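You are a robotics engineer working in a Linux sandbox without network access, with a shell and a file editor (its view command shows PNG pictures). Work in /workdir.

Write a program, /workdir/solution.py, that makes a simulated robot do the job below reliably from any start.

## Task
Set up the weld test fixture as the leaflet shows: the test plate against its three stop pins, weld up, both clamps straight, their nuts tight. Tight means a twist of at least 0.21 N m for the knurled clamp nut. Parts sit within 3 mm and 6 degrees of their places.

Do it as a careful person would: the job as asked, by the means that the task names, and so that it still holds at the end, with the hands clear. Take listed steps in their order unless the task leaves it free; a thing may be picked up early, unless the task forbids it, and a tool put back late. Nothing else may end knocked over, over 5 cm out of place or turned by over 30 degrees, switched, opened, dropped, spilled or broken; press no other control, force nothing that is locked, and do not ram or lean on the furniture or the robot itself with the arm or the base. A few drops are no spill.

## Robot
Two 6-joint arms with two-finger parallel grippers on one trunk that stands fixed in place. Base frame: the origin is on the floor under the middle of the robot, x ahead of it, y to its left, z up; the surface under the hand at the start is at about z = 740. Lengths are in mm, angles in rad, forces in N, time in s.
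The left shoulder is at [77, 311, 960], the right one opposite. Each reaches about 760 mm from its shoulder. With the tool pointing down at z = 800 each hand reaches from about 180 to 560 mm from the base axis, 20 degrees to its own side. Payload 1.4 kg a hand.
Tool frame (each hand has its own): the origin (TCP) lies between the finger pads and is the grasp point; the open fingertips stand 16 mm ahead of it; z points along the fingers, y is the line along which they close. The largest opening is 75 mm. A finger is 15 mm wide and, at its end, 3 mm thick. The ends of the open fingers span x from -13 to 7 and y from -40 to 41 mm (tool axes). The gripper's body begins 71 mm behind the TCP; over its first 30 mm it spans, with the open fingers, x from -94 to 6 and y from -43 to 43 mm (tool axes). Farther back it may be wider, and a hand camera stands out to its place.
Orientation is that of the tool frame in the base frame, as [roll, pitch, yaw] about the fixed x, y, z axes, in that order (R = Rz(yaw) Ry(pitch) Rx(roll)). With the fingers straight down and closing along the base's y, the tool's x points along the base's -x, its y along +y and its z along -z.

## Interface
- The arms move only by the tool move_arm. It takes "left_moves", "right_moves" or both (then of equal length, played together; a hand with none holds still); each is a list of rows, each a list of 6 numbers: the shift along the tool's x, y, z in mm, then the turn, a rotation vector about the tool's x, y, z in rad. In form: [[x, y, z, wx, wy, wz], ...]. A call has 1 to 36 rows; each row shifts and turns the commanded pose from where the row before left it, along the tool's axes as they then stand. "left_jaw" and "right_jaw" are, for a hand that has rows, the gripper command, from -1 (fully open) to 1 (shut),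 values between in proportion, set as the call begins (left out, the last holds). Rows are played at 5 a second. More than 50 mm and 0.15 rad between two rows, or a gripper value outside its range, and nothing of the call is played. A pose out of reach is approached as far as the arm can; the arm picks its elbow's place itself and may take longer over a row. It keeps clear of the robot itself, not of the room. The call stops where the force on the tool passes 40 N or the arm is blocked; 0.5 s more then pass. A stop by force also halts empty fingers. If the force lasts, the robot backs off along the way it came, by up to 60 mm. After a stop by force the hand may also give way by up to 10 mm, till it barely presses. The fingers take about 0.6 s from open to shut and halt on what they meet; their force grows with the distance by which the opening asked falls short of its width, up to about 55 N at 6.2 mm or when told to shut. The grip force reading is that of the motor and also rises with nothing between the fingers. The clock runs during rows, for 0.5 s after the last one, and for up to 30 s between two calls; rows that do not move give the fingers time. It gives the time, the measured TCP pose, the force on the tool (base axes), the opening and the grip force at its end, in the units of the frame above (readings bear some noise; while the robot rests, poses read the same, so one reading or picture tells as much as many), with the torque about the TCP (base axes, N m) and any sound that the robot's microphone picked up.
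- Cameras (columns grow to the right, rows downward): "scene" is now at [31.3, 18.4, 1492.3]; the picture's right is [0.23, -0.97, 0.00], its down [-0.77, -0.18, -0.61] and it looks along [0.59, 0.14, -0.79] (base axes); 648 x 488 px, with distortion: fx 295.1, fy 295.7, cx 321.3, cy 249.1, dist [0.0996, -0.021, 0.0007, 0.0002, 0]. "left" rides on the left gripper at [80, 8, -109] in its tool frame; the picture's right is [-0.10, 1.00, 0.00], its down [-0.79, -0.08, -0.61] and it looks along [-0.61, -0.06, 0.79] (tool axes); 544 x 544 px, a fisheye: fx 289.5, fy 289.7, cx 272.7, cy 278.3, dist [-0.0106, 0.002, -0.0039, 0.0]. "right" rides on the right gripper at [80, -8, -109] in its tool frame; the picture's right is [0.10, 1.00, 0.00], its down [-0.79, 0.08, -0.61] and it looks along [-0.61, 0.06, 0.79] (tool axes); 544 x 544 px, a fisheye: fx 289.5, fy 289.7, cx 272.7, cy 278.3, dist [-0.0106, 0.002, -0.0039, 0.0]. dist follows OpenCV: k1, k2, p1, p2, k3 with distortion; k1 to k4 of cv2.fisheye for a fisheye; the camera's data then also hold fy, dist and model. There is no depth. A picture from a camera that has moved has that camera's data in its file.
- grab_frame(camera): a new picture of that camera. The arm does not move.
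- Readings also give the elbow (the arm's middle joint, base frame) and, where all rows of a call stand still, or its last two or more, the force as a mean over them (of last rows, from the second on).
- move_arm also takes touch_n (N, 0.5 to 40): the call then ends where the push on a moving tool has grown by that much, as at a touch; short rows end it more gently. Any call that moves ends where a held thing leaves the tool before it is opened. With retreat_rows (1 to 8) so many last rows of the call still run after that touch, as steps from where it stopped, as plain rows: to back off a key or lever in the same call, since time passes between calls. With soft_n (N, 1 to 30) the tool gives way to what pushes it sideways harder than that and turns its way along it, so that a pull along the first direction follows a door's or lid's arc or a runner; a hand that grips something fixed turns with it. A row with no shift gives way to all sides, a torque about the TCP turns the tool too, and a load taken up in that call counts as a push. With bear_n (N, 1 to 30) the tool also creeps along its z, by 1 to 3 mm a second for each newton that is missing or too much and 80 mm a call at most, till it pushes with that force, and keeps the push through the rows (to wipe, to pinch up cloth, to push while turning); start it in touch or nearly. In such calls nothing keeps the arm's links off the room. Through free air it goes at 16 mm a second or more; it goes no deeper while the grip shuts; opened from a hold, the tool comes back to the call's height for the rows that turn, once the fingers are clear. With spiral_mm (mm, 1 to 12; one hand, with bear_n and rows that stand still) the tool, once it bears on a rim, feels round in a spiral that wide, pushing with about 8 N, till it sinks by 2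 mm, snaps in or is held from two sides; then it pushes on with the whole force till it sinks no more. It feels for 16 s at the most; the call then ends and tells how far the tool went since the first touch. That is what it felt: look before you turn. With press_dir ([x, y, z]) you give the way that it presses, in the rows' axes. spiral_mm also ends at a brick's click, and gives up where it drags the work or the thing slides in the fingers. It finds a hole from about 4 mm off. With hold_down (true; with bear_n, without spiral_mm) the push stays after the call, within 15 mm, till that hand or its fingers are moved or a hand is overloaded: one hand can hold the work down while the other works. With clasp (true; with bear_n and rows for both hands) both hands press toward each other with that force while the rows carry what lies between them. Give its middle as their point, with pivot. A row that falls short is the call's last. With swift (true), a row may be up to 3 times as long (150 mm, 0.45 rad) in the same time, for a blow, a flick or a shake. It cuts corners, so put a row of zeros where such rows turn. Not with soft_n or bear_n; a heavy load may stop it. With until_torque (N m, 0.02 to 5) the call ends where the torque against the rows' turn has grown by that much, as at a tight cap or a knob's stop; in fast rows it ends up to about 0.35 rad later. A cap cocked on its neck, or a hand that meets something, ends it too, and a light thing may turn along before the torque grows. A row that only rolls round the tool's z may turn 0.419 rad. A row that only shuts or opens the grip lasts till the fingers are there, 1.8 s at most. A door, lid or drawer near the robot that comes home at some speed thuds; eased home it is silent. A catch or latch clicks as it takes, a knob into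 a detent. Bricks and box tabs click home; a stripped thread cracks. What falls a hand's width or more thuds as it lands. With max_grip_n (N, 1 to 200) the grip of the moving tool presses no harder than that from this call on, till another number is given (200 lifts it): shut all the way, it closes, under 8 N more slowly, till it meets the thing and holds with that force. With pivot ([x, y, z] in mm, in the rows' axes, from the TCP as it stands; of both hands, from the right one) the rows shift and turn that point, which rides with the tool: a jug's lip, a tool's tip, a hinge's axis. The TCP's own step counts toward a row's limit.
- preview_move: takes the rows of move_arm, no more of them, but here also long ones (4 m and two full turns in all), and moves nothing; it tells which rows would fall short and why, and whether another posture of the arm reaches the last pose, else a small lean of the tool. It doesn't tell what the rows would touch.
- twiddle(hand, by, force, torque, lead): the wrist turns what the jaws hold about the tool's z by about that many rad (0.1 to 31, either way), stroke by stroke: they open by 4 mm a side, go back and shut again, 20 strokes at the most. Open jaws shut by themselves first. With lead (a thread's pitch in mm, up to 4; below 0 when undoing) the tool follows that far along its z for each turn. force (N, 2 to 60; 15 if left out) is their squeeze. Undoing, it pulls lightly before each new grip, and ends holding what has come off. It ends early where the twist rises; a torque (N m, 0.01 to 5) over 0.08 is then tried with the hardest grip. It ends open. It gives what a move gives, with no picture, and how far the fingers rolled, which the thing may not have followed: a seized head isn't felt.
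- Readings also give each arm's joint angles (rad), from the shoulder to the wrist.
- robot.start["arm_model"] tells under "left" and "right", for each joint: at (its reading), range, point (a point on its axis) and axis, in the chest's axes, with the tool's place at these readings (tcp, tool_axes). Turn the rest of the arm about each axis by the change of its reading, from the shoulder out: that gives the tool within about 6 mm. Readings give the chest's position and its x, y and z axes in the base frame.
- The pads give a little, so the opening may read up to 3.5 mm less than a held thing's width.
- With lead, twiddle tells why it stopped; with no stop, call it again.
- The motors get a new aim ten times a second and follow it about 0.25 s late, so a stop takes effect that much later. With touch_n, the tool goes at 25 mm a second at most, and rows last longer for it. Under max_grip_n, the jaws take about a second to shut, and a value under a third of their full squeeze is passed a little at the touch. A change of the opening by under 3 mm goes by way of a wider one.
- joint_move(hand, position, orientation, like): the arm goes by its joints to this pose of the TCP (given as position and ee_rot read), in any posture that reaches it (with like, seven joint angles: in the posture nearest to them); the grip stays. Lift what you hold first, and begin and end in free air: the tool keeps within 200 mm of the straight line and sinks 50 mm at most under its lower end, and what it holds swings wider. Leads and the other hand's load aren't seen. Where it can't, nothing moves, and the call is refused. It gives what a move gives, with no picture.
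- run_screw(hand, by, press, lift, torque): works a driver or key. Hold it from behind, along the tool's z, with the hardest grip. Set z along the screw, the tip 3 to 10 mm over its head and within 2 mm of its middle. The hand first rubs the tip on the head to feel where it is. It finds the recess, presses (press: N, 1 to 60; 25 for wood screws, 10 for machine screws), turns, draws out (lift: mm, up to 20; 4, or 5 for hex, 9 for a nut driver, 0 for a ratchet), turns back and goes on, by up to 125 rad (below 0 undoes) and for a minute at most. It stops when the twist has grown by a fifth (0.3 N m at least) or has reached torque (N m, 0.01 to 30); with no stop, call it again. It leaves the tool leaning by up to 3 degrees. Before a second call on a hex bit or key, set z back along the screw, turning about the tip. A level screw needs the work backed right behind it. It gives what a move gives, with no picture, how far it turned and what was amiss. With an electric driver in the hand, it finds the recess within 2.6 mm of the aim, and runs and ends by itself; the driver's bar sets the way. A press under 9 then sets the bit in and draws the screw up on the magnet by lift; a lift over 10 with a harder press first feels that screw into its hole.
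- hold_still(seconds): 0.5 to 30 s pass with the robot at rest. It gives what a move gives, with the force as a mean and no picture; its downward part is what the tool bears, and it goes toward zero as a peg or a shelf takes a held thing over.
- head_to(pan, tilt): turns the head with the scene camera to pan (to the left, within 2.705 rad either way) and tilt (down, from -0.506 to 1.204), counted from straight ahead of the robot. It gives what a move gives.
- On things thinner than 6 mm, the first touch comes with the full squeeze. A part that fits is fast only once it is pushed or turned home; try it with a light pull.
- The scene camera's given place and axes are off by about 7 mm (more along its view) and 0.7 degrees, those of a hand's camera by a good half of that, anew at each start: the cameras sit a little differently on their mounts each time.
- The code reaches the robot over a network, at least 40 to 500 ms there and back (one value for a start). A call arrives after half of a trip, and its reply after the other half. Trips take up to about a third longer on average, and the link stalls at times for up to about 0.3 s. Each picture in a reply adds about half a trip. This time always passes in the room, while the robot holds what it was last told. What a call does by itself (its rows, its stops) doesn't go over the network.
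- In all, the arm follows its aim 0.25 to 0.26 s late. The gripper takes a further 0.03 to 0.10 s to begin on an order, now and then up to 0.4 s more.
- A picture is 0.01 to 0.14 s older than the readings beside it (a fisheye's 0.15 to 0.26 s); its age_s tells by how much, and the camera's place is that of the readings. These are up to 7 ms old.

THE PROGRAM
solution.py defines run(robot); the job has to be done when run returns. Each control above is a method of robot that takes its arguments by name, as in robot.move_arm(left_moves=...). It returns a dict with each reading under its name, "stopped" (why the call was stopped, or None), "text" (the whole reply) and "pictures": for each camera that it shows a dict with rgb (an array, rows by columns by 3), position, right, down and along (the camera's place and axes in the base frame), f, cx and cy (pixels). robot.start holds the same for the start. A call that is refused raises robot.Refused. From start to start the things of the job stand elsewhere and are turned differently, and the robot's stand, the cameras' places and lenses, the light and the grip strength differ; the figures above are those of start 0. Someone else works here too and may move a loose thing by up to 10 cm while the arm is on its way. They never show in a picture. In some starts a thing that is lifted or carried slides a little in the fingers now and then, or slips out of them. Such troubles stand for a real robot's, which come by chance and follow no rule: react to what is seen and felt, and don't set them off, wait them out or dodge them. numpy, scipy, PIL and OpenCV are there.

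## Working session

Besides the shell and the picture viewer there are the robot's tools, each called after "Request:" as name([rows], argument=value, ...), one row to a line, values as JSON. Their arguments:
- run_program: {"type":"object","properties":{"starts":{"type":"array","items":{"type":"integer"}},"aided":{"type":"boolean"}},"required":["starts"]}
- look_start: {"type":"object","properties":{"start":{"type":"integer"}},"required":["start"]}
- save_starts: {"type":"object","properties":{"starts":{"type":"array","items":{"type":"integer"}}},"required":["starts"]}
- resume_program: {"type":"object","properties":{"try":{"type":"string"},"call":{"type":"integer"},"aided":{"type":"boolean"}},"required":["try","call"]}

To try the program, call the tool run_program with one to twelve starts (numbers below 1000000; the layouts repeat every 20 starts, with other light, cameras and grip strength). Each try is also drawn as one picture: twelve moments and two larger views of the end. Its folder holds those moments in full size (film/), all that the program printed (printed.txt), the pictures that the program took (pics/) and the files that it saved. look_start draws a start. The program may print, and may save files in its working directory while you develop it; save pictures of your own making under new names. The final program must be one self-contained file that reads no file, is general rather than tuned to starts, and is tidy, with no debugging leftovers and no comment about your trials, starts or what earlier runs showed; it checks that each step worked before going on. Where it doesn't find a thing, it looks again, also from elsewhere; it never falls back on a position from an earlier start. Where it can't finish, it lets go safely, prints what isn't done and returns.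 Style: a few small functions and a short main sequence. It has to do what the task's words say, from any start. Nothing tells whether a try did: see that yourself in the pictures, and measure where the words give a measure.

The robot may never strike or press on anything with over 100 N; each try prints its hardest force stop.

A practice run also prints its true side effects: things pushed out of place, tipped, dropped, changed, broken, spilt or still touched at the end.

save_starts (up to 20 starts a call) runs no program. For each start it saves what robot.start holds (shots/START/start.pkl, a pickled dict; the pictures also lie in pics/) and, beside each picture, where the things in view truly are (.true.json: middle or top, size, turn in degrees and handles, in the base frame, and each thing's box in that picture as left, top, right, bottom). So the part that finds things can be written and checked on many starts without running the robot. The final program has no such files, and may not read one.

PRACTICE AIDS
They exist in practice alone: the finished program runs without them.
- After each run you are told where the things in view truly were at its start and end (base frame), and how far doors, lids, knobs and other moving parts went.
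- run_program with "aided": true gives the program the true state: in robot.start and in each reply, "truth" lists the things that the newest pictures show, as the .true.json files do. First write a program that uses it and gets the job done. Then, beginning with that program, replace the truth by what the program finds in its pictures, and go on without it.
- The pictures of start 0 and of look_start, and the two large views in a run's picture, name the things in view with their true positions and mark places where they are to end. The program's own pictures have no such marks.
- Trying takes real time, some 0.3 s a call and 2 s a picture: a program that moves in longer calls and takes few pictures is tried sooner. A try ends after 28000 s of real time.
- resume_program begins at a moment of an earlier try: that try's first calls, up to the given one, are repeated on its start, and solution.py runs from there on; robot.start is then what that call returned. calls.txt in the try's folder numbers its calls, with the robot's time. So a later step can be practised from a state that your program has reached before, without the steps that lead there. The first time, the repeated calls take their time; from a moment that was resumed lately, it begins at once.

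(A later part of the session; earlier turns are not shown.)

```bash
cd /workdir && cat src/d_arm.py src/e_finding.py
```

```text
# ---------------------------------------------------------------- arm kinematics

JOINT_RANGE = np.array([(-2.58, 3.02), (-1.53, 2.05), (.24, 3.05), (-1.53, 1.53), (.04, 3.10), (-2.05, 2.05)])
UPPER_ARM, FOREARM, ELBOW_STRAIGHT, WRIST_LINK = 264., 252.2, .2402, 74.
WRIST_TO_TOOL = np.array([44., 0., 166.4])
FLIP = np.diag([-1., 1, -1])


def forward(q, sign):
    """Tool poses, and the places of elbow, wrist pitch joint, wrist and wrist motor, for joint angles."""
    q = np.moveaxis(np.asarray(q), -1, 0)
    out = np.stack([np.cos(q[0]), -sign * np.sin(q[0]), 0 * q[0]], -1)
    pitch = q[1] + q[2] + q[3]

    def link(length, angle):
        return length * (np.sin(angle)[..., None] * out + np.cos(angle)[..., None] * UP)

    elbow = (60, 300 * sign, 960) + 20 * out + link(UPPER_ARM, q[1])
    knuckle = elbow + link(FOREARM, q[1] + q[2] - ELBOW_STRAIGHT)
    wrist = knuckle + link(WRIST_LINK, pitch)
    R = (Rotation.from_euler("ZYX", np.stack([-sign * q[0], pitch - np.pi, sign * (q[4] - np.pi / 2)], -1))
         * Rotation.from_rotvec(sign * q[5][..., None] * UP)).as_matrix() @ FLIP
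    return pose(R, wrist + R @ WRIST_TO_TOOL), (elbow, knuckle, wrist, wrist + link(75, pitch - np.pi / 2))


def inverse(T, sign, offsets=0.):
    """Joint angles for tool poses, and how far (rad) they stay from limits and full stretch."""
    R = T[..., :3, :3]
    wrist = T[..., :3, 3] - R @ WRIST_TO_TOOL - (60, 300 * sign, 960)
    heading = np.arctan2(wrist[..., 1], wrist[..., 0])
    rest = (Rotation.from_rotvec(-heading[..., None] * UP) * Rotation.from_matrix(R @ FLIP)).as_matrix()
    pitch = np.arctan2(rest[..., 0, 2], rest[..., 2, 2]) + np.pi
    swing, roll = -np.arcsin(rest[..., 1, 2].clip(-1, 1)), np.arctan2(rest[..., 1, 0], rest[..., 1, 1])
    x, z = norm(wrist[..., :2]) - 20 - WRIST_LINK * np.sin(pitch), wrist[..., 2] - WRIST_LINK * np.cos(pitch)
    cosine = (x * x + z * z - UPPER_ARM ** 2 - FOREARM ** 2) / (2 * UPPER_ARM * FOREARM)
    bend = np.arccos(cosine.clip(-1, 1))
    lift = np.arctan2(x, z) - np.arctan2(FOREARM * np.sin(bend), UPPER_ARM + FOREARM * np.cos(bend))
    elbow = bend + ELBOW_STRAIGHT
    q = np.stack([-sign * heading, lift, elbow, pitch - lift - elbow, sign * swing + np.pi / 2, sign * roll], -1) - offsets
    spare = np.minimum(q - JOINT_RANGE[:, 0], JOINT_RANGE[:, 1] - q) - (.1, .1, .3, .08, .15, .08)
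    return q, spare.min(-1) - np.maximum(cosine - 1, 0) * 10


class Calibration:
    """Kalman filter for how the true tool pose differs from the one that the motors report.

    Its state holds joint offsets, shift and lean of the arm's base, sag under weight, a tool offset, a drift that
    fades as the arm moves, and for the first joint, which no weight preloads, the backlash and where it stands in it.
    """
    OFFSET, SHIFT, LEAN, SAG, TOOL, DRIFT = (slice(*ends) for ends in itertools.pairwise((0, 6, 9, 11, 16, 22, 28)))
    BACKLASH, SLACK = 28, 29
    DRIFT_SIZE = np.array([.7, .7, .7, .002, .002, .002])

    def __init__(self, sign):
        self.sign, self.state = sign, np.zeros(30)
        self.state[self.SAG], self.state[self.BACKLASH] = (-.003, -.003, -.003, -.008, -.002), .0025
        self.cov = np.diag(np.r_[.015, .015, .015, .05, .03, .02, 10, 10, 8, .008, .008, .001, .003, .003, .004, .001,
                                 2, 2, 2.5, [.006] * 3, self.DRIFT_SIZE, .0006, .002] ** 2)

    def joint_errors(self, q, state):
        heights = forward(q + np.eye(7, 6, -1) * 1e-3, self.sign)[0][:, 2] @ (-44, 0, -110, 1)
        levers, sag = (heights[1:] - heights[0]) * 10, state[self.SAG]
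        errors = state[self.OFFSET] + np.r_[state[self.SLACK], sag[:4] * levers[1:5], 0]
        errors[4] += sag[4] * np.tanh(levers[4] / .05)
        return errors

    def base(self, state):
        """The base's shift is counted so that joint offsets cancel in the middle of the workspace."""
        middle = np.array([.2, .6, 1.4, .9, 1.57, .2])
        read, true = forward([middle, middle + state[self.OFFSET]], self.sign)[0][:, :3, 3]
        return turned(pose(p=state[self.SHIFT] + read - true), np.r_[state[self.LEAN], 0], read)

    def true_pose(self, reading, change=0.):
        state, q = self.state + change, inverse(reading, self.sign)[0]
        T = forward(q + self.joint_errors(q + state[self.OFFSET], state), self.sign)[0]
        return nudged(self.base(state) @ T, state[self.TOOL] + state[self.DRIFT])

    def joints_for(self, T):
        bare = inv(self.base(self.state)) @ T @ inv(nudged(np.eye(4), self.state[self.TOOL] + self.state[self.DRIFT]))
        return inverse(bare, self.sign, self.state[self.OFFSET])

    def commands_for(self, start, poses):
        """Commands that take up the backlash where the first joint must turn, and else rest in its middle."""
        commands, yaw = [], self.joints_for(start)[0][0]
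        for q in self.joints_for(np.array(poses))[0]:
            way = np.sign(q[0] - yaw) * (abs(q[0] - yaw) > .0007)
            yaw, links = q[0] if way else yaw, q + self.state[self.OFFSET]
            motors = links - self.joint_errors(links, self.state)
            motors[0] = q[0] + way * self.state[self.BACKLASH]
            commands.append(forward(motors, self.sign)[0])
        return commands

    def moved(self, distance, yaw_steps):
        keep = np.exp(-.02 - distance / 100)
        change, noise = np.eye(30), np.zeros(30)
        change[self.DRIFT] *= keep
        noise[self.DRIFT] = self.DRIFT_SIZE * np.sqrt(1 - keep ** 2)
        slack, backlash = self.state[[self.SLACK, self.BACKLASH]]
        noise[self.SLACK] = .0004
        for step in yaw_steps:
            slack -= step
            if abs(slack) > backlash:
                side, noise[self.SLACK] = (.2 * np.sign(step), .002) if abs(step) > .012 else (np.sign(slack), .0005)
                slack, change[self.SLACK] = side * backlash, side * change[self.BACKLASH]
        self.state, self.cov = change @ self.state, change @ self.cov @ change.T + np.diag(noise ** 2)
        self.state[self.SLACK] = slack

    def slopes(self, reading):
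        T = self.true_pose(reading)
        return np.stack([twist_between(T, self.true_pose(reading, d)) for d in np.eye(30) * 1e-4], 1) * 1e4

    def spread(self, reading):
        H = self.slopes(reading)
        return np.sqrt(np.diag(H @ self.cov @ H.T))

    def observe(self, reading, seen, information):
        H = self.slopes(reading)
        noise = np.linalg.inv(information + np.diag([1e-3] * 3 + [10] * 3)) + np.diag([.1] * 3 + [.0005] * 3) ** 2
        gain = self.cov @ H.T @ np.linalg.inv(H @ self.cov @ H.T + noise)
        self.state = self.state + gain @ twist_between(self.true_pose(reading), seen)
        self.cov = self.cov - gain @ H @ self.cov


# ---------------------------------------------------------------- one arm

STILL = [0.] * 6


def rows_between(A, B, step, turn, sign):
    """Rows for move_arm that lead straight from pose A to pose B, slowly where the elbow has much to do."""
    twist, elbow = twist_between(A, B), np.ptp(inverse(np.array([A, B]), sign)[0][:, 2])
    n = int(max(norm(twist[:3]) / step, 220 * elbow / step, norm(twist[3:]) / turn)) + 1
    return [(np.r_[rot(-twist[3:] * i / n) @ twist[:3], twist[3:]] / n).tolist() for i in range(n)]


class Arm:
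    """An arm with its gripper and camera. T is the best estimate of the true tool pose."""

    def __init__(self, robot, side):
        self.robot, self.side, self.sign = robot, side, 1 if side == "left" else -1
        self.calibration, self.shoulder = Calibration(self.sign), np.array([60, 300 * self.sign, 960])
        self.held = self.grip = self.least_opening = self.other = None
        self.take(robot.start)
        self.estimate()
        self.command, self.free_moves, self.settled = self.reading, 0, True
        self.given_mount = self.mount = inv(self.reading) @ View(robot.start["pictures"][side]).T

    def take(self, reply):
        self.reading = pose(Rotation.from_euler("xyz", reply[self.side + "_ee_rot"]).as_matrix(),
                            reply[self.side + "_position"])
        self.force, self.torque = (np.array(reply[self.side + name]) for name in ("_ft_force", "_ft_torque"))
        self.opening, self.stopped = reply[self.side + "_grip_width"], reply["stopped"]

    def estimate(self):
        self.T = self.calibration.true_pose(self.reading)
        if self.held:
            self.held.T = self.T @ self.grip

    def carry(self, view):
        """Sets a view of this hand's camera where the arm now holds it."""
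        self.estimate()
        view.T, view.hands = self.T @ self.mount, [self.body(), self.other.body()]
        return view

    def load(self):
        return apply(self.grip, self.held.outline()) if self.held else None

    def play(self, rows, opening=None, **options):
        """Plays rows from the commanded pose on, and keeps track of that pose."""
        if opening is not None:
            options[self.side + "_jaw"] = float(np.clip(1 - opening / 37.5, -1, 1))
        for start in range(0, len(rows), 36):
            batch, before, self.settled = rows[start:start + 36], self.reading, False
            path = list(itertools.accumulate(np.array(batch), nudged, initial=self.command))
            self.take(self.robot.move_arm(**{self.side + "_moves": batch}, **options))
            self.command = self.reading if self.stopped else path[-1]
            yaws = inverse(np.array([before, *([] if self.stopped else path[1:-1]), self.reading]), self.sign)[0][:, 0]
            self.calibration.moved(sum(norm(row[:3]) + 150 * norm(row[3:]) for row in batch), np.diff(yaws))
            self.estimate()
            if self.stopped:
                self.free_moves = 0
                break
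        if self.held and self.opening < self.least_opening:
            part, self.held = self.held, None
            raise Lost(part)

    def move(self, *poses, step=30., turn=.13, wait=0, rest=0, free=True, **options):
        """Goes straight through true tool poses. In free air the reading corrects the remembered command."""
        aims = [self.command] + self.calibration.commands_for(self.T, poses)
        rows = [row for a, b in itertools.pairwise(aims) for row in rows_between(a, b, step, turn, self.sign)]
        self.play([STILL] * wait + rows + [STILL] * rest, **options)
        if free:
            self.free_moves += 1
            miss = twist_between(self.command, self.reading)
            self.command = nudged(self.command, miss * (.7 if norm(miss[:3]) > 7 else 1 / min(self.free_moves + 1, 15)))

    def follow(self, path):
        """Goes along closely spaced poses, skipping those that a row can span, and slows down at the end."""
        kept = [path[0]]
        for here, ahead in itertools.pairwise(path[1:]):
            twist = twist_between(kept[-1], ahead)
            if norm(twist[:3]) > 25 or norm(twist[3:]) > .11:
                kept.append(here)
        last = twist_between(kept[-1], path[-1])
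        self.move(*kept[1:], *(nudged(kept[-1], last * s) for s in (.65, 1)), rest=1)

    def reach(self, T, within=1., tries=3, **options):
        """Moves, then corrects until the soft joints have truly got there."""
        for _ in range(tries):
            self.move(T, **options)
            if norm((apply(self.T, PINCH) - apply(T, PINCH)) * (1, 1, .6)) < within or self.stopped:
                break

    def set_jaws(self, opening, rows=3, **options):
        self.play([STILL] * rows, opening, **options)

    def body(self, T=None):
        """The hand and forearm as solids, for hiding things in pictures and for keeping clear of them."""
        T = self.T if T is None else T
        elbow, knuckle, wrist, motor = (apply(inv(T), p) for p in forward(inverse(T, self.sign)[0], self.sign)[1])
        half = max(self.opening / 2 + 34, 45)
        lens, behind = apply(self.mount, [(0, 0, -.5), (0, 0, -22)])
        return Body("hand", [*fingers(self.opening), prism(rectangle(-94, 8, -half, half), -72, -52, "hand"),
                             prism(rectangle(-94, 6, -45, 45), -101, -72, "hand"),
                             prism(circle(33, -44, 0, 8), -200, -101, "hand"),
                             beam(lens - 2 * self.mount[:3, 2], behind, 11), beam(behind, np.array([-20., 0, -125]), 5),
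                             beam(elbow, knuckle, 40), beam(knuckle, wrist, 48),
                             beam(wrist, 1.45 * motor - .45 * wrist, 40)], T=T)

    def spheres(self, tools, opening):
        """Centres (for each tool pose), radii and wanted clearances of spheres that cover the hand and forearm."""
        rows = []
        for z in (14, 9, 4, -2, -9, -17, -26, -36, -46, -56):
            far, inner, outer = (np.interp(-z, [-f[0] for f in FINGER], [f[i] for f in FINGER]) for i in (1, 2, 3))
            r = min((outer - inner) / 2, 6)
            rows += [(x, side * (opening / 2 + y), z, r) for side in (1, -1)
                     for x in np.linspace(far + r, 6.5 - r, int((6.5 - far) / (5 + r)) + 2)
                     for y in np.linspace(inner + r, outer - r, int((outer - inner) / 12.1) + 1)]
        half = max(opening / 2 + 24, 35)
        rows += [(x, y, -62, 11) for x in np.linspace(-84, -2, 6) for y in np.linspace(-half, half, 8)]
        rows += [(x, y, -86, 16) for x in np.linspace(-79, -9, 4) for y in np.linspace(-30, 30, 4)]
        rows += [(-44, 0, z, 33) for z in (-115, -140, -166)]
        camera = apply(self.mount, list(itertools.product((-5.5, 5.5), (-5.5, 5.5), (-4, -15))))
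        rows += [(*c, 5.5) for c in camera] + [(*c, 7) for c in np.linspace(camera.mean(0), (-20, 0, -125), 10)]
        rows = np.array(rows)
        elbow, knuckle, wrist, motor = forward(inverse(tools, self.sign)[0], self.sign)[1]
        links = np.stack([motor, knuckle, (knuckle + wrist) / 2, .75 * knuckle + .25 * elbow, (knuckle + elbow) / 2], 1)
        centres = np.concatenate([rows[:, :3] @ tools[:, :3, :3].transpose(0, 2, 1) + tools[:, None, :3, 3], links], 1)
        return centres, np.r_[rows[:, 3], [48] * 5], np.r_[np.minimum(1 + .08 * (14 - rows[:, 2]), 10), [15] * 5]


# ---------------------------------------------------------------- finding things

def in_work_area(points):
    return (np.abs(points[..., 0] - 530) < 290) & (np.abs(points[..., 1]) < 520) & (points[..., 2] < BENCH_Z + 75)


def surface_points(view, rays, depth):
    return view.eye + rays * np.minimum(depth, (BENCH_Z - view.eye[2]) / np.minimum(rays[:, 2], -1e-3))[:, None]


class Evidence:
    """For each paint, how much better it explains each pixel than the known scene does."""

    def __init__(self, view, scene):
        self.view, self.scene, self.stride = view, [*scene, *view.hands], 2 if view.fisheye else 1
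        rgb = (cv2.GaussianBlur(view.rgb, (3, 3), 0) if view.fisheye else view.rgb)[::self.stride, ::self.stride]
        shape = rgb.shape[:2]
        pixels = np.stack(np.mgrid[:shape[0], :shape[1]][::-1], -1).reshape(-1, 2) * self.stride
        rays = view.rays(pixels)
        depth, paint = cast(view.eye, rays, self.scene)
        points = surface_points(view, rays, depth)
        usable = view.shows(pixels) & (paint < PAINT["hand"])
        area = usable & in_work_area(points)
        self.rays, self.points = rays.reshape(*shape, 3), points.reshape(*shape, 3)
        self.depth, self.usable, self.area, paint = (a.reshape(shape) for a in (depth, usable, area, paint))
        bench = rgb[self.area & (paint == PAINT["bench"])]
        self.logs = np.log(rgb * PALETTE[PAINT["bench"]] / (np.median(bench, 0) + 1 if len(bench) else 80) + 8)
        self.known = np.maximum(self.likelihood(PAINT["bench"]), -.5)
        for p in np.unique(paint):
            near = cv2.dilate((paint == p).astype(np.uint8), np.ones((3, 3))) > 0
            self.known[near] = np.maximum(self.known[near], self.likelihood(p, near))
        self.maps = {}

    def likelihood(self, paint, where=slice(None)):
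        wanted = np.log(PALETTE[paint] + 8)
        miss = self.logs[where] - wanted
        light = miss.mean(-1)
        tint = .028 + .8 / np.exp(wanted.mean()) + .14 * norm(wanted - wanted.mean()) * (paint != PAINT["bench"])
        shade = np.where(light < 0, .7 if paint == PAINT["bench"] else .45, .42 if paint % 2 else .33)
        return -.5 * (light / shade) ** 2 - 4 * np.log1p((norm(miss - light[..., None]) / tint) ** 2 / 8) - 2 * np.log(tint)

    def gain(self, paint):
        if paint not in self.maps:
            self.maps[paint] = (np.tanh((self.likelihood(paint) - self.known) / 3) * self.usable).astype(np.float32)
        return self.maps[paint]

    def match(self, body, slack):
        """Best total and mean gain of the body's picture within some mm of its pose, and that pose."""
        middle, pixels = body.middle, self.view.project(apply(body.T, np.vstack([s.corners for s in body.solids])))
        pad = int(slack * self.view.focal[0] / max(norm(middle - self.view.eye), 100) / self.stride) + 1
        (x0, y0), (x1, y1) = np.clip(np.array([pixels.min(0), pixels.max(0) + 3]) / self.stride, 0, self.depth.shape[::-1]).astype(int)
        if x1 <= x0 or y1 <= y0:
            return 0., 0., body.T
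        depth, paint = (a.reshape(y1 - y0, -1) for a in cast(self.view.eye, self.rays[y0:y1, x0:x1].reshape(-1, 3), [body]))
        seen = (depth < self.depth[y0:y1, x0:x1] + slack) & self.usable[y0:y1, x0:x1]
        total = -1e-4 * norm(np.mgrid[-pad:pad + 1, -pad:pad + 1].T)
        for p in np.unique(paint[seen]):
            total += cv2.matchTemplate(np.pad(self.gain(p), pad)[y0:y1 + 2 * pad, x0:x1 + 2 * pad],
                                       (seen & (paint == p)).astype(np.float32), cv2.TM_CCORR)
        shift = (np.array(np.unravel_index(total.argmax(), total.shape))[::-1] - pad) * self.stride
        ray = self.view.rays(self.view.project(middle) + shift)
        found = self.view.eye + ray * (middle[2] - self.view.eye[2]) / min(ray[2], -.05)
        return total.max(), total.max() / max(seen.sum(), 1), shifted(body.T, (found - middle) * (1, 1, 0))

    def spots(self, body, count):
        """Places on the known surfaces where the body's main colour gathers."""
        solid = body.solids[0]
        scale = self.view.focal[0] / np.median(norm(self.points[self.area] - self.view.eye)) / self.stride
        heat = np.maximum(self.gain(solid.paint), self.gain(solid.paint + 1)).clip(0) * self.area
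        size = max(.35 * solid.radius * scale, 1.2)
        heat = cv2.GaussianBlur(heat, (0, 0), size) - cv2.GaussianBlur(np.maximum(heat, self.known < 3), (0, 0), 3 * size)
        for _ in range(count):
            y, x = np.unravel_index(heat.argmax(), heat.shape)
            if heat[y, x] > .04:
                yield self.points[y, x]
            cv2.circle(heat, (int(x), int(y)), int(3 * size) + 1, 0., -1)

    def find(self, body, rests):
        """Looks for the body, in any of some resting poses, all over the picture; gives the best quality and pose."""
        results, before = [(0., None)], body.T
        for spot in self.spots(body, 7):
            matches, ray = [], unit(spot - self.view.eye)
            for rest in rests:
                middle = apply(rest, body.solids[0].middle)
                body.T = shifted(rest, spot + (ray * middle[2] / ray[2] - middle) * (1, 1, 0))
                matches.append(self.match(body, 4 + .5 * body.solids[0].radius))
            body.T = best_of(matches)[2]
            _, gain, body.T = self.match(body, 4)
            if gain > best_of(results)[0]:
                fit = Fit([self.view], [body], self.scene, np.array([3, 3, 0, 0, 0, .08]), frame=pose(p=body.T[:3, 3]))
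                if fit.count > 4 and in_work_area(body.T[:3, 3]):
                    results.append((self.match(body, 1)[1] * fit.share, body.T))
        body.T = before
        #D note("  find", body.kind, [("%.2f" % q, T[:2, 3].round()) for q, T in results[1:]])
        return best_of(results)


def meeting_point(eyes, points):
    """Where the lines of sight from some eyes through some points come nearest to each other."""
    across = [np.eye(3) - .998 * np.outer(ray, ray) for ray in unit(np.subtract(points, eyes))]
    return np.linalg.solve(sum(across), sum(a @ p for a, p in zip(across, points)))


def pin_down(views, scene, body, rests):
    """Finds how a body lies or leans near its present place, from two views; gives the quality of the match."""
    evidence, random = [Evidence(view, scene) for view in views], np.random.default_rng(0)
    solid, start, may_sink = body.solids[0], body.middle, 14 if body.kind == "shield" else 2

    def tried(R, point, slack):
        body.T = pose(R, point - R @ solid.middle)
        totals, _, poses = zip(*(e.match(body, slack) for e in evidence))
        point = meeting_point([view.eye for view in views], [apply(T, solid.middle) for T in poses])
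        outline = (solid.points[::3] - solid.middle) @ R.T + point
        room = min(outline[:, 2].min() - BENCH_Z + 2, gap(outline, scene) + may_sink)
        return sum(totals) / (1 + (max(-room, room - 16, 0) / (5 + 2 * slack)) ** 2), R, point

    def refined(R, point, boldness):
        for turn, slack in ((.4, 9), (.25, 5), (.15, 3), (.15, 3), (.08, 2), (.04, 1)):
            turns = [np.zeros(3), *random.normal(size=(14 * boldness, 3)) * turn]
            merit, R, point = best_of(tried(rot(t) @ R, point, slack) for t in turns)
        body.T = pose(R, point - R @ solid.middle)
        for spread in (2.5, 1.2):
            fit = Fit(views, [body], scene, np.repeat([spread, .7 * spread / solid.radius], 3), frame=pose(p=point))
        quality = (fit.count > 12) * fit.share * np.mean([e.match(body, 1)[1] for e in evidence])
        return merit * fit.share * (1 - .08 * boldness), quality, body.T

    seeds = sorted((tried(rest[:3, :3], start, 10 + .4 * solid.radius) for rest in rests), key=lambda seed: -seed[0])
    _, quality, body.T = best_of(refined(R, point, boldness) for _, R, point in seeds[:6] for boldness in (0, 1))
    #D note("  pin down", body.kind, "%.2f" % quality, body.middle, body.T[:3, 2] * 100)
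    return quality
```

```bash
cd /workdir && cat src/f_cell.py src/g_survey.py src/h_planning.py
```

```text
# ---------------------------------------------------------------- seeing and moving in the work cell

def line(A, B, step=12., turn=.1):
    """Poses along the straight way from A to B."""
    twist = twist_between(A, B)
    n = int(max(norm(twist[:3]) / step, norm(twist[3:]) / turn)) + 1
    return np.array([nudged(A, twist * s) for s in np.linspace(0, 1, n + 1)])


def raised(T, height):
    return shifted(T, UP * height)


class Cell:
    """The robot and what it knows of the things on the bench."""

    def __init__(self, robot):
        self.robot = robot
        self.arms = self.left, self.right = Arm(robot, "left"), Arm(robot, "right")
        self.left.other, self.right.other = self.right, self.left
        self.fixture = make("fixture")
        self.things, self.placed, self.calibrated = [make("trunk", np.eye(4))], [], False
        self.displaced = {}  # where things stood before the work shifted them

    def without(self, *bodies):
        return [b for b in self.things if b not in bodies]

    def scene_picture(self, pan=0.):
        self.robot.head_to(pan=pan, tilt=.95)
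        view = View(self.robot.grab_frame(camera="scene")["pictures"]["scene"])
        if self.fixture in self.things:
            self.anchor(view, np.array([12, 12, 3, .002, .002, .012]), self.fixture.T)
        view.hands = [arm.body() for arm in self.arms]
        return view

    def picture(self, arm):
        if not (arm.settled and arm.other.settled):
            reply = self.robot.hold_still(seconds=.5)
            for each in self.arms:
                each.take(reply)
                each.estimate()
                each.settled = True
        view = View(self.robot.grab_frame(camera=arm.side)["pictures"][arm.side])
        arm.reading = view.T @ inv(arm.given_mount)
        return arm.carry(view)

    def anchor(self, view, spread, frame=None):
        """Corrects the view's pose by the fixture, if that shows well."""
        before = view.T
        fit = Fit([view], [self.fixture], self.things, spread, of_camera=True, frame=frame)
        if fit.share > .5 and fit.count > 40:
            return fit
        view.T = before
        return None

    def look(self, arm):
        """A hand picture; where it shows the fixture, it also calibrates the arm."""
        view = self.picture(arm)
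        fit = self.anchor(view, 1.3 * arm.calibration.spread(arm.reading))
        #D was = arm.T
        if fit:
            arm.calibration.observe(arm.reading, view.T @ inv(arm.mount), fit.information)
        view.anchored = bool(fit)
        #D arm.estimate(); note("  look", arm.side, bool(fit) and "%.2f/%d" % (fit.share, fit.count), tw(was, arm.T))
        return arm.carry(view)

    def clearance(self, arm, tools, opening, things, load=None, floor=BENCH_Z):
        """For each tool pose, the room in mm between each bit of the hand or its load and the things or bench."""
        centres, radii, wanted = arm.spheres(tools, opening)
        radii = radii + wanted
        if load is not None:
            centres = np.concatenate([centres, load @ tools[:, :3, :3].transpose(0, 2, 1) + tools[:, None, :3, 3]], 1)
            radii = np.r_[radii, np.zeros(len(load))]
        room = np.minimum(centres[..., 2] - floor - radii, 25)
        radii = np.broadcast_to(radii, room.shape)
        for body in things:
            local = apply(inv(body.T), centres)
            for solid in body.solids:
                near = norm(local - solid.middle) < solid.radius + radii + room
                room[near] = np.minimum(room[near], solid.distance(local[near]) - radii[near] - 12 * (body.kind == "hand"))
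        return room

    def route(self, arm, goal, height):
        """Up to a height, drawn in as far as reach demands, across by the joints, and down to the goal."""
        def top(T):
            inward = unit((arm.shoulder - apply(T, -WRIST_TO_TOOL)) * (1, 1, 0))
            poses = shifted(raised(T, max(height - T[2, 3], 0)), np.outer(range(0, 150, 5), inward))
            return poses[np.minimum(arm.calibration.joints_for(poses)[1], min(arm.calibration.joints_for(T)[1], 0)).argmax()]

        start = arm.calibration.true_pose(arm.command)
        tops = top(start), top(goal)
        joints = inverse(np.array(tops), arm.sign)[0]
        across = forward(np.linspace(*joints, int(np.abs(joints[1] - joints[0]).max() / .03) + 2), arm.sign)[0]
        return np.concatenate([line(start, tops[0]), across, line(tops[1], goal)])

    def ready_jaws(self, arm, opening):
        """Lifts the hand until nothing is in the fingers' way, and sets their opening."""
        tools = shifted(arm.T, np.outer(range(0, 90, 10), UP))
        room = np.min([self.clearance(arm, tools, width, self.things).min(1) for width in np.linspace(arm.opening, opening, 6)], 0)
        level = np.minimum(room, 4).argmax()
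        if level:
            arm.move(tools[level], step=15)
        arm.set_jaws(opening, 2)

    def travel(self, arm, goal, opening=None, make_way=True):
        """Moves by the lowest way that keeps clear of everything; the other arm makes way or is avoided."""
        if opening is not None and abs(opening - arm.opening) > 2:
            self.ready_jaws(arm, opening)
        things, best = self.without(arm.held) + ([] if make_way else [arm.other.body()]), (-np.inf, None)
        for height in (0, 810, 830, 855, 880, 920, 970, 1030):
            path = self.route(arm, goal, height)
            room = self.clearance(arm, path, arm.opening, things, arm.load()).min(1)
            gone = np.r_[0, np.cumsum(norm(np.diff(path[:, :2, 3], axis=0)))]
            wanted = np.minimum(np.minimum(room[0] + .3 * gone, room[-1] + .3 * (gone[-1] - gone)) - 4, 15)
            spare = arm.calibration.joints_for(path)[1]
            merit = min((room - wanted).min(), 100 * (spare.min() - min(spare[0], spare[-1], 0) + .08))
            best = best_of([best, (merit, path)])
            if merit >= 0:
                break
        #D note("  travel", arm.side, goal[:3, 3], "top %.0f" % best[1][:, 2, 3].max(), "merit %.1f" % best[0])
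        if best[0] < -14:
            raise Trouble(f"no free way for the {arm.side} arm")
        if make_way and self.clearance(arm, best[1], arm.opening, [arm.other.body()], arm.load(), floor=0).min() < 8:
            self.park(arm.other)
        arm.follow(best[1])
        if arm.stopped:
            raise Trouble(f"the {arm.side} arm was stopped on its way")

    def park(self, arm):
        goal = aimed((260, 460 * arm.sign, 990), 0, 0)
        if norm(arm.T[:3, 3] - goal[:3, 3]) > 40:
            self.travel(arm, goal, make_way=False)

    def calibrate(self, arm):
        """Learns where the camera sits by the fingers, and where the arm is by the fixture."""
        views, side = [], arm.sign
        for place, heading, tilt in (((-200, 220, 170), -45, 10), ((-90, 150, 130), -45, 30), ((-130, 50, 130), -10, 35),
                                     ((-40, 170, 130), -60, 50), ((-230, 120, 120), -30, 20), ((-150, 300, 130), -60, 15)):
            self.travel(arm, aimed(apply(self.fixture.T, np.multiply(place, (1, side, 1))), side * heading * DEG, tilt * DEG), 75)
            views.append(self.look(arm))
        if sum(view.anchored for view in views) < 3:
            raise Trouble(f"the {arm.side} camera does not find the fixture")

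    def find_mount(self, arm):
        """Fits the open fingers to the hand's own pictures of the bare bench."""
        views = []
        for y in (440, 360):
            self.travel(arm, aimed((330, y * arm.sign, 920), 0, -15 * DEG), 75)
            views.append(self.picture(arm))
            views[-1].T, views[-1].hands = arm.given_mount, []
        model = Body("fingers", fingers(arm.opening, "black"), T=np.eye(4))
        fit = Fit(views, [model], [], np.array([5, 5, 5, .007, .007, .007]), frame=arm.given_mount)
        #D note("mount", arm.side, "%.2f" % fit.share, fit.change * U6)
        if fit.share > .4:
            arm.mount = inv(model.T) @ arm.given_mount


# ---------------------------------------------------------------- the survey

def spun(rest, span, step=10):
    return [flat(yaw=a * DEG) @ rest for a in range(-span // 2, span // 2, step)]


RESTS = dict(fixture=spun(flat(z=BLOCK), 80), shield=spun(flat(z=8), 180), rack=spun(flat(z=BLOCK), 180),
             plate=spun(flat(), 180), clamp=spun(flat(), 360), nut=[flat()], washer=[flat()])
QUALITY = dict(fixture=.3, plate=.3, clamp=.3, shield=.17, rack=.17, nut=.17, washer=.13)


def overviews(cell):
    """Pictures of the bench from the head, then from the hands."""
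    for arm in cell.arms:
        cell.park(arm)
    for pan in (0, -.3, .3):
        yield cell.scene_picture(pan)
    for y, x in itertools.product((-260, 0, 260), (400, 620)) if cell.calibrated else ():
        yield look_closely(cell, patch_of((x, y, BENCH_Z), 130))


def together(cell, body):
    """The body and, if it is a holder or sits in one, all else that moves with it; the holder comes last."""
    holder = body.holder or body
    return [b for b in cell.things if b.holder is holder] + [holder]


def enter(cell, view, body):
    """Enters a newly found thing among the known ones, and with it what stands behind, under or in it."""
    cell.things.append(body)
    if body.kind == "fixture":
        board = make("leaflet", body.T @ flat(175, 10, -BLOCK))
        board.T = Evidence(view, cell.things).match(board, 100)[2]
        Fit([view], [board], cell.things, np.array([15, 15, 0, 0, 0, .08]))
        #D note("  leaflet", tw(body.T, board.T))
        cell.things.append(board)
    if body.kind == "shield":
        body.holder = make("stand", raised(body.T, 14))
        cell.things.append(body.holder)
    if body.kind == "rack":
        evidence = Evidence(view, cell.things)
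        for hole in RACK_HOLES:
            pegs = [make(kind, body.T @ flat(*hole)) for kind in PEGS]
            cell.things.append(max(pegs, key=lambda peg: evidence.match(peg, 2)[1]))
            cell.things[-1].holder = body


def relocate(cell, body, T):
    """Gives a known thing, and all that moves with it, a new place."""
    members = together(cell, body)
    turn = wrap(yaw_of(T) - yaw_of(body.T), np.pi if len(members) > 1 else 2 * np.pi)
    motion = flat(*T[:3, 3], turn) @ pose(p=-body.T[:3, 3])
    #D note("  MOVED", body.kind, tw(body.T, motion @ body.T))
    for member in members:
        member.T = motion @ member.T


def locate(cell, bodies):
    """Finds things that stand on the bench, from as many viewpoints as it takes."""
    for view in overviews(cell):
        for body in list(bodies):
            unknown = [member for b in bodies for member in together(cell, b)]
            quality, T = Evidence(view, cell.without(*unknown)).find(body, RESTS[body.kind])
            if quality < QUALITY[body.kind]:
                continue
            bodies.remove(body)
            if body in cell.things:
                relocate(cell, body, T)
            else:
                body.T = T
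                enter(cell, view, body)
        if not bodies:
            return
    raise Trouble("not found: " + ", ".join(body.kind for body in bodies))


def survey(cell):
    locate(cell, [cell.fixture, make("shield"), make("rack")])
    for arm in cell.arms:
        cell.find_mount(arm)
        cell.calibrate(arm)
        cell.park(arm)
    cell.calibrated = True
    find_moved(cell)
    locate(cell, [make(kind) for kind in ("plate", "clamp", "clamp", "nut", "nut", "washer", "washer")])


def find_moved(cell, *ignored):
    """Looks over the bench, and finds those loose things anew that have left their places."""
    loose = [b for b in cell.without(cell.fixture, *cell.placed, *ignored) if b.kind in RESTS]
    evidence = Evidence(next(overviews(cell)), cell.without(*(m for b in loose for m in together(cell, b))))
    #D note("  presence", [(b.kind, "%.2f" % evidence.match(b, 6)[1]) for b in loose])
    gone = [b for b in loose if evidence.match(b, 6)[1] < 1.4 * QUALITY[b.kind]]
    if gone:
        with contextlib.suppress(Trouble):  # each is looked for more closely when its turn comes
            locate(cell, gone)


# ---------------------------------------------------------------- choosing grips

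YAWS = np.array([flat(yaw=a * DEG) for a in range(-180, 180, 6)])
SETBACKS = dict(plate=(0, 10), clamp=(0, 16))
HARD = 30.  # effort from which a pose counts as out of reach


def pinching(point, heading, tilt):
    """Tool poses that pinch a point with the finger corners that lie lowest."""
    corner = np.multiply.outer(np.clip(1.4 + 6 * np.sin(tilt), -2, PINCH[0]), (1, 0, 0)) + PINCH * UP
    return aimed(point, heading, tilt) @ pose(p=-corner)


def grid(*axes):
    return np.array(list(itertools.product(*axes)), float).T


def holds(part, setbacks, askew=(0,)):
    """Tool poses in the part's frame that grip it, and how much each is disliked."""
    middle, is_round = part.solids[0].middle[2], part.kind in ROUND
    setback, skew, heading, pitch = grid(setbacks, askew, (0,) if is_round else (0, np.pi), np.arange(-180, 180, 3) * DEG)
    height = middle - min(2, middle / 4) * np.sign(np.cos(pitch))
    tools = pinching(np.c_[-setback * np.cos(heading), 0 * height, height], heading + skew * DEG, pitch)
    return tools, setback / 40 + (skew / 12) ** 2


def effort(cell, arm, tools, opening, things):
    """How awkward each tool pose is, by the joints' limits and the room around the hand."""
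    shape, tools = tools.shape[:-2], tools.reshape(-1, 4, 4)
    q, spare = arm.calibration.joints_for(tools)
    spare = np.minimum(spare, arm.calibration.joints_for(raised(tools, 50))[1] + .05)
    cost = (np.maximum(.2 - spare, 0) / .13) ** 2 + .7 * q[:, 5] ** 2 + (np.arccos(-.999 * tools[:, 2, 2]) - .55) ** 2
    reached = (spare > -.06) & (tools[:, 2, 2] < -.1)
    for some in np.array_split(np.flatnonzero(reached), reached.sum() // 500 + 1) if reached.any() else ():
        room = cell.clearance(arm, tools[some], opening, things)
        cost[some] += np.maximum(-room.min(1), 0) ** 2 + .2 * np.exp(-np.maximum(room, 0) / 3).sum(1)
    return np.where(reached, cost, np.inf).reshape(shape)


def open_width(part):
    return WIDTH[part.kind] * 1.2 + 13


def resting(part, R):
    """The pose in which the part, turned by R, touches the plane z = 0."""
    return pose(R, -UP * (part.outline() @ R[2]).min())


def upright(part):
    return part.T[2, 2] > .7


def free_spot(things):
    return max(grid(range(300, 480, 20), range(-120, 121, 20), [BENCH_Z]).T,
               key=lambda p: min(gap(p + 5 * UP, things), 85) - .25 * norm(p[:2] - (400, 0)))


def stopovers(part, things):
    """Poses (rest by yaw) on a free spot of the bench where a part can be gripped anew by either hand."""
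    spot, quarters = free_spot(things), range(1 if upright(part) or part.kind not in ROUND else 4)
    return np.array([shifted(YAWS[::2] @ resting(part, rot((0, k * np.pi / 2, 0))), spot) for k in quarters])


def plan(cell, part, goals, dislike):
    """The next leg of the easiest way to one of the goals: arm, hold, first and last pose, and whether it is the last leg."""
    things, (tools, own) = cell.without(part), holds(part, SETBACKS.get(part.kind, (0,)))

    def efforts(poses, opening):  # by arm, pose and hold
        return np.array([effort(cell, arm, poses[:, None] @ tools, opening, things) for arm in cell.arms])

    starts = np.array([T for T in part.T @ YAWS if abs(T[2, 1]) < .06] if part.kind in ROUND else [part.T])
    take, put = efforts(starts, open_width(part)) + own, efforts(goals, WIDTH[part.kind] + 7) + np.reshape(dislike, (-1, 1))
    if take.min() > HARD:
        return None
    ends, onward = goals, put
    if (take.min(1) + put.min(1)).min() > 6:
        stops = stopovers(part, things)
        ends, via = np.concatenate([goals, *stops]), efforts(np.concatenate(stops), open_width(part))
        if part.kind in PEGS:
            via[:, :stops.shape[1]] = np.inf  # a peg does not stand on its shank
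        for _ in range(3):
            rest = (via + own + onward.min(1)[:, None]).min((0, 2)).reshape(stops.shape[:2]) + 2
            if part.kind in ROUND:
                rest[::2] = rest[::2].min(1, keepdims=True)
            onward = np.concatenate([put, via + rest.reshape(-1, 1)], 1)
    total = take.min(1) + onward.min(1)
    arm, hold = np.unravel_index(total.argmin(), total.shape)
    start, end = take[arm, :, hold].argmin(), onward[arm, :, hold].argmin()
    #D note("  plan", part.kind, cell.arms[arm].side, "take %.1f on %.1f" % (take[arm, start, hold], onward[arm, end, hold]), "direct %.1f" % (take.min(1) + put.min(1)).min(), "from", ht(starts[start] @ tools[hold]), "to", ht(ends[end] @ tools[hold]), end < len(goals))
    if total.min() > 2 * HARD:
        raise Trouble(f"no grip brings the {part.kind} to its place")
    return cell.arms[arm], tools[hold], starts[start], ends[end], end < len(goals)


def worth(arm, T, points, things, other_eye):
    """How well the hand's camera sees the points from a tool pose: from near by, unhidden, and across another view."""
    camera = T @ arm.mount
    eye, sight = camera[:3, 3], points - camera[:3, 3]
    seen = (cast(eye, unit(sight), things + [arm.body(T)])[0] > norm(sight) - 1) & (unit(sight) @ camera[:3, 2] > .66)
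    across = 1 if other_eye is None else norm(np.cross(unit(points.mean(0) - other_eye), unit(sight.mean(0))))
    return seen.mean() * min(across, .85) / max(norm(sight.mean(0)), 190)


def look_closely(cell, points, other_eye=None):
    """A picture of some points on the bench or fixture, from an easy pose of either hand."""
    back, heading, tilt = grid((0, 50, 110, 180), np.arange(-90, 91, 18) * DEG, np.arange(5, 66, 15) * DEG)
    x, y, _ = points.mean(0)
    tools = pinching(np.c_[x - back * np.cos(heading), y - back * np.sin(heading), 855 + 0 * back], heading, tilt)
    cost = np.array([effort(cell, arm, tools, 75, cell.things) + back / 100 for arm in cell.arms]).ravel()
    choices = [(cell.arms[i // len(tools)], tools[i % len(tools)], cost[i]) for i in np.argsort(cost)[:70] if cost[i] < 8]
    if not choices:
        raise Trouble("a part lies out of reach")
    arm, tool, _ = max(choices, key=lambda c: worth(*c[:2], points, cell.things, other_eye) / (15 + c[2]))
    cell.travel(arm, tool, 75)
    return cell.look(arm)


def patch_of(point, radius):
    return at_height(circle(radius, *point[:2], 12), point[2] + 6)


def watch(cell, worker, part):
    """Brings the other hand's camera to where it sees the part across the worker's own line of sight."""
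    helper, points, things = worker.other, apply(part.T, part.outline()), cell.without(part)
    target, hands = points.mean(0), [worker.body(raised(worker.T, h)) for h in (0, -50, 50)]
    bearing, dip, distance, turn, tilt = grid(np.arange(16, 101, 14) * -helper.sign * DEG, (.4, .7), (220, 270, 330, 420),
                                              (0, .4 * helper.sign), (1.15, 1.35))
    tools = aimed(target - aimed((0, 0, 0), bearing, np.pi / 2 - dip)[:, :3, 2] * distance[:, None], bearing + turn, tilt - dip)
    tools = np.concatenate([[helper.T], tools @ pose(p=-helper.mount[:3, 3])])
    fine = (helper.calibration.joints_for(tools)[1] > .03) & (cell.clearance(helper, tools, 75, things + hands).min(1) > 15)
    best = max(np.flatnonzero(fine), default=0, key=lambda i: (1 if i else 1.25) * worth(
        helper, tools[i], points, things + hands[:1], (worker.T @ worker.mount)[:3, 3]))
    #D note("  watch", best, fine.sum())
    if best:
        cell.travel(helper, tools[best], 75, make_way=False)
```

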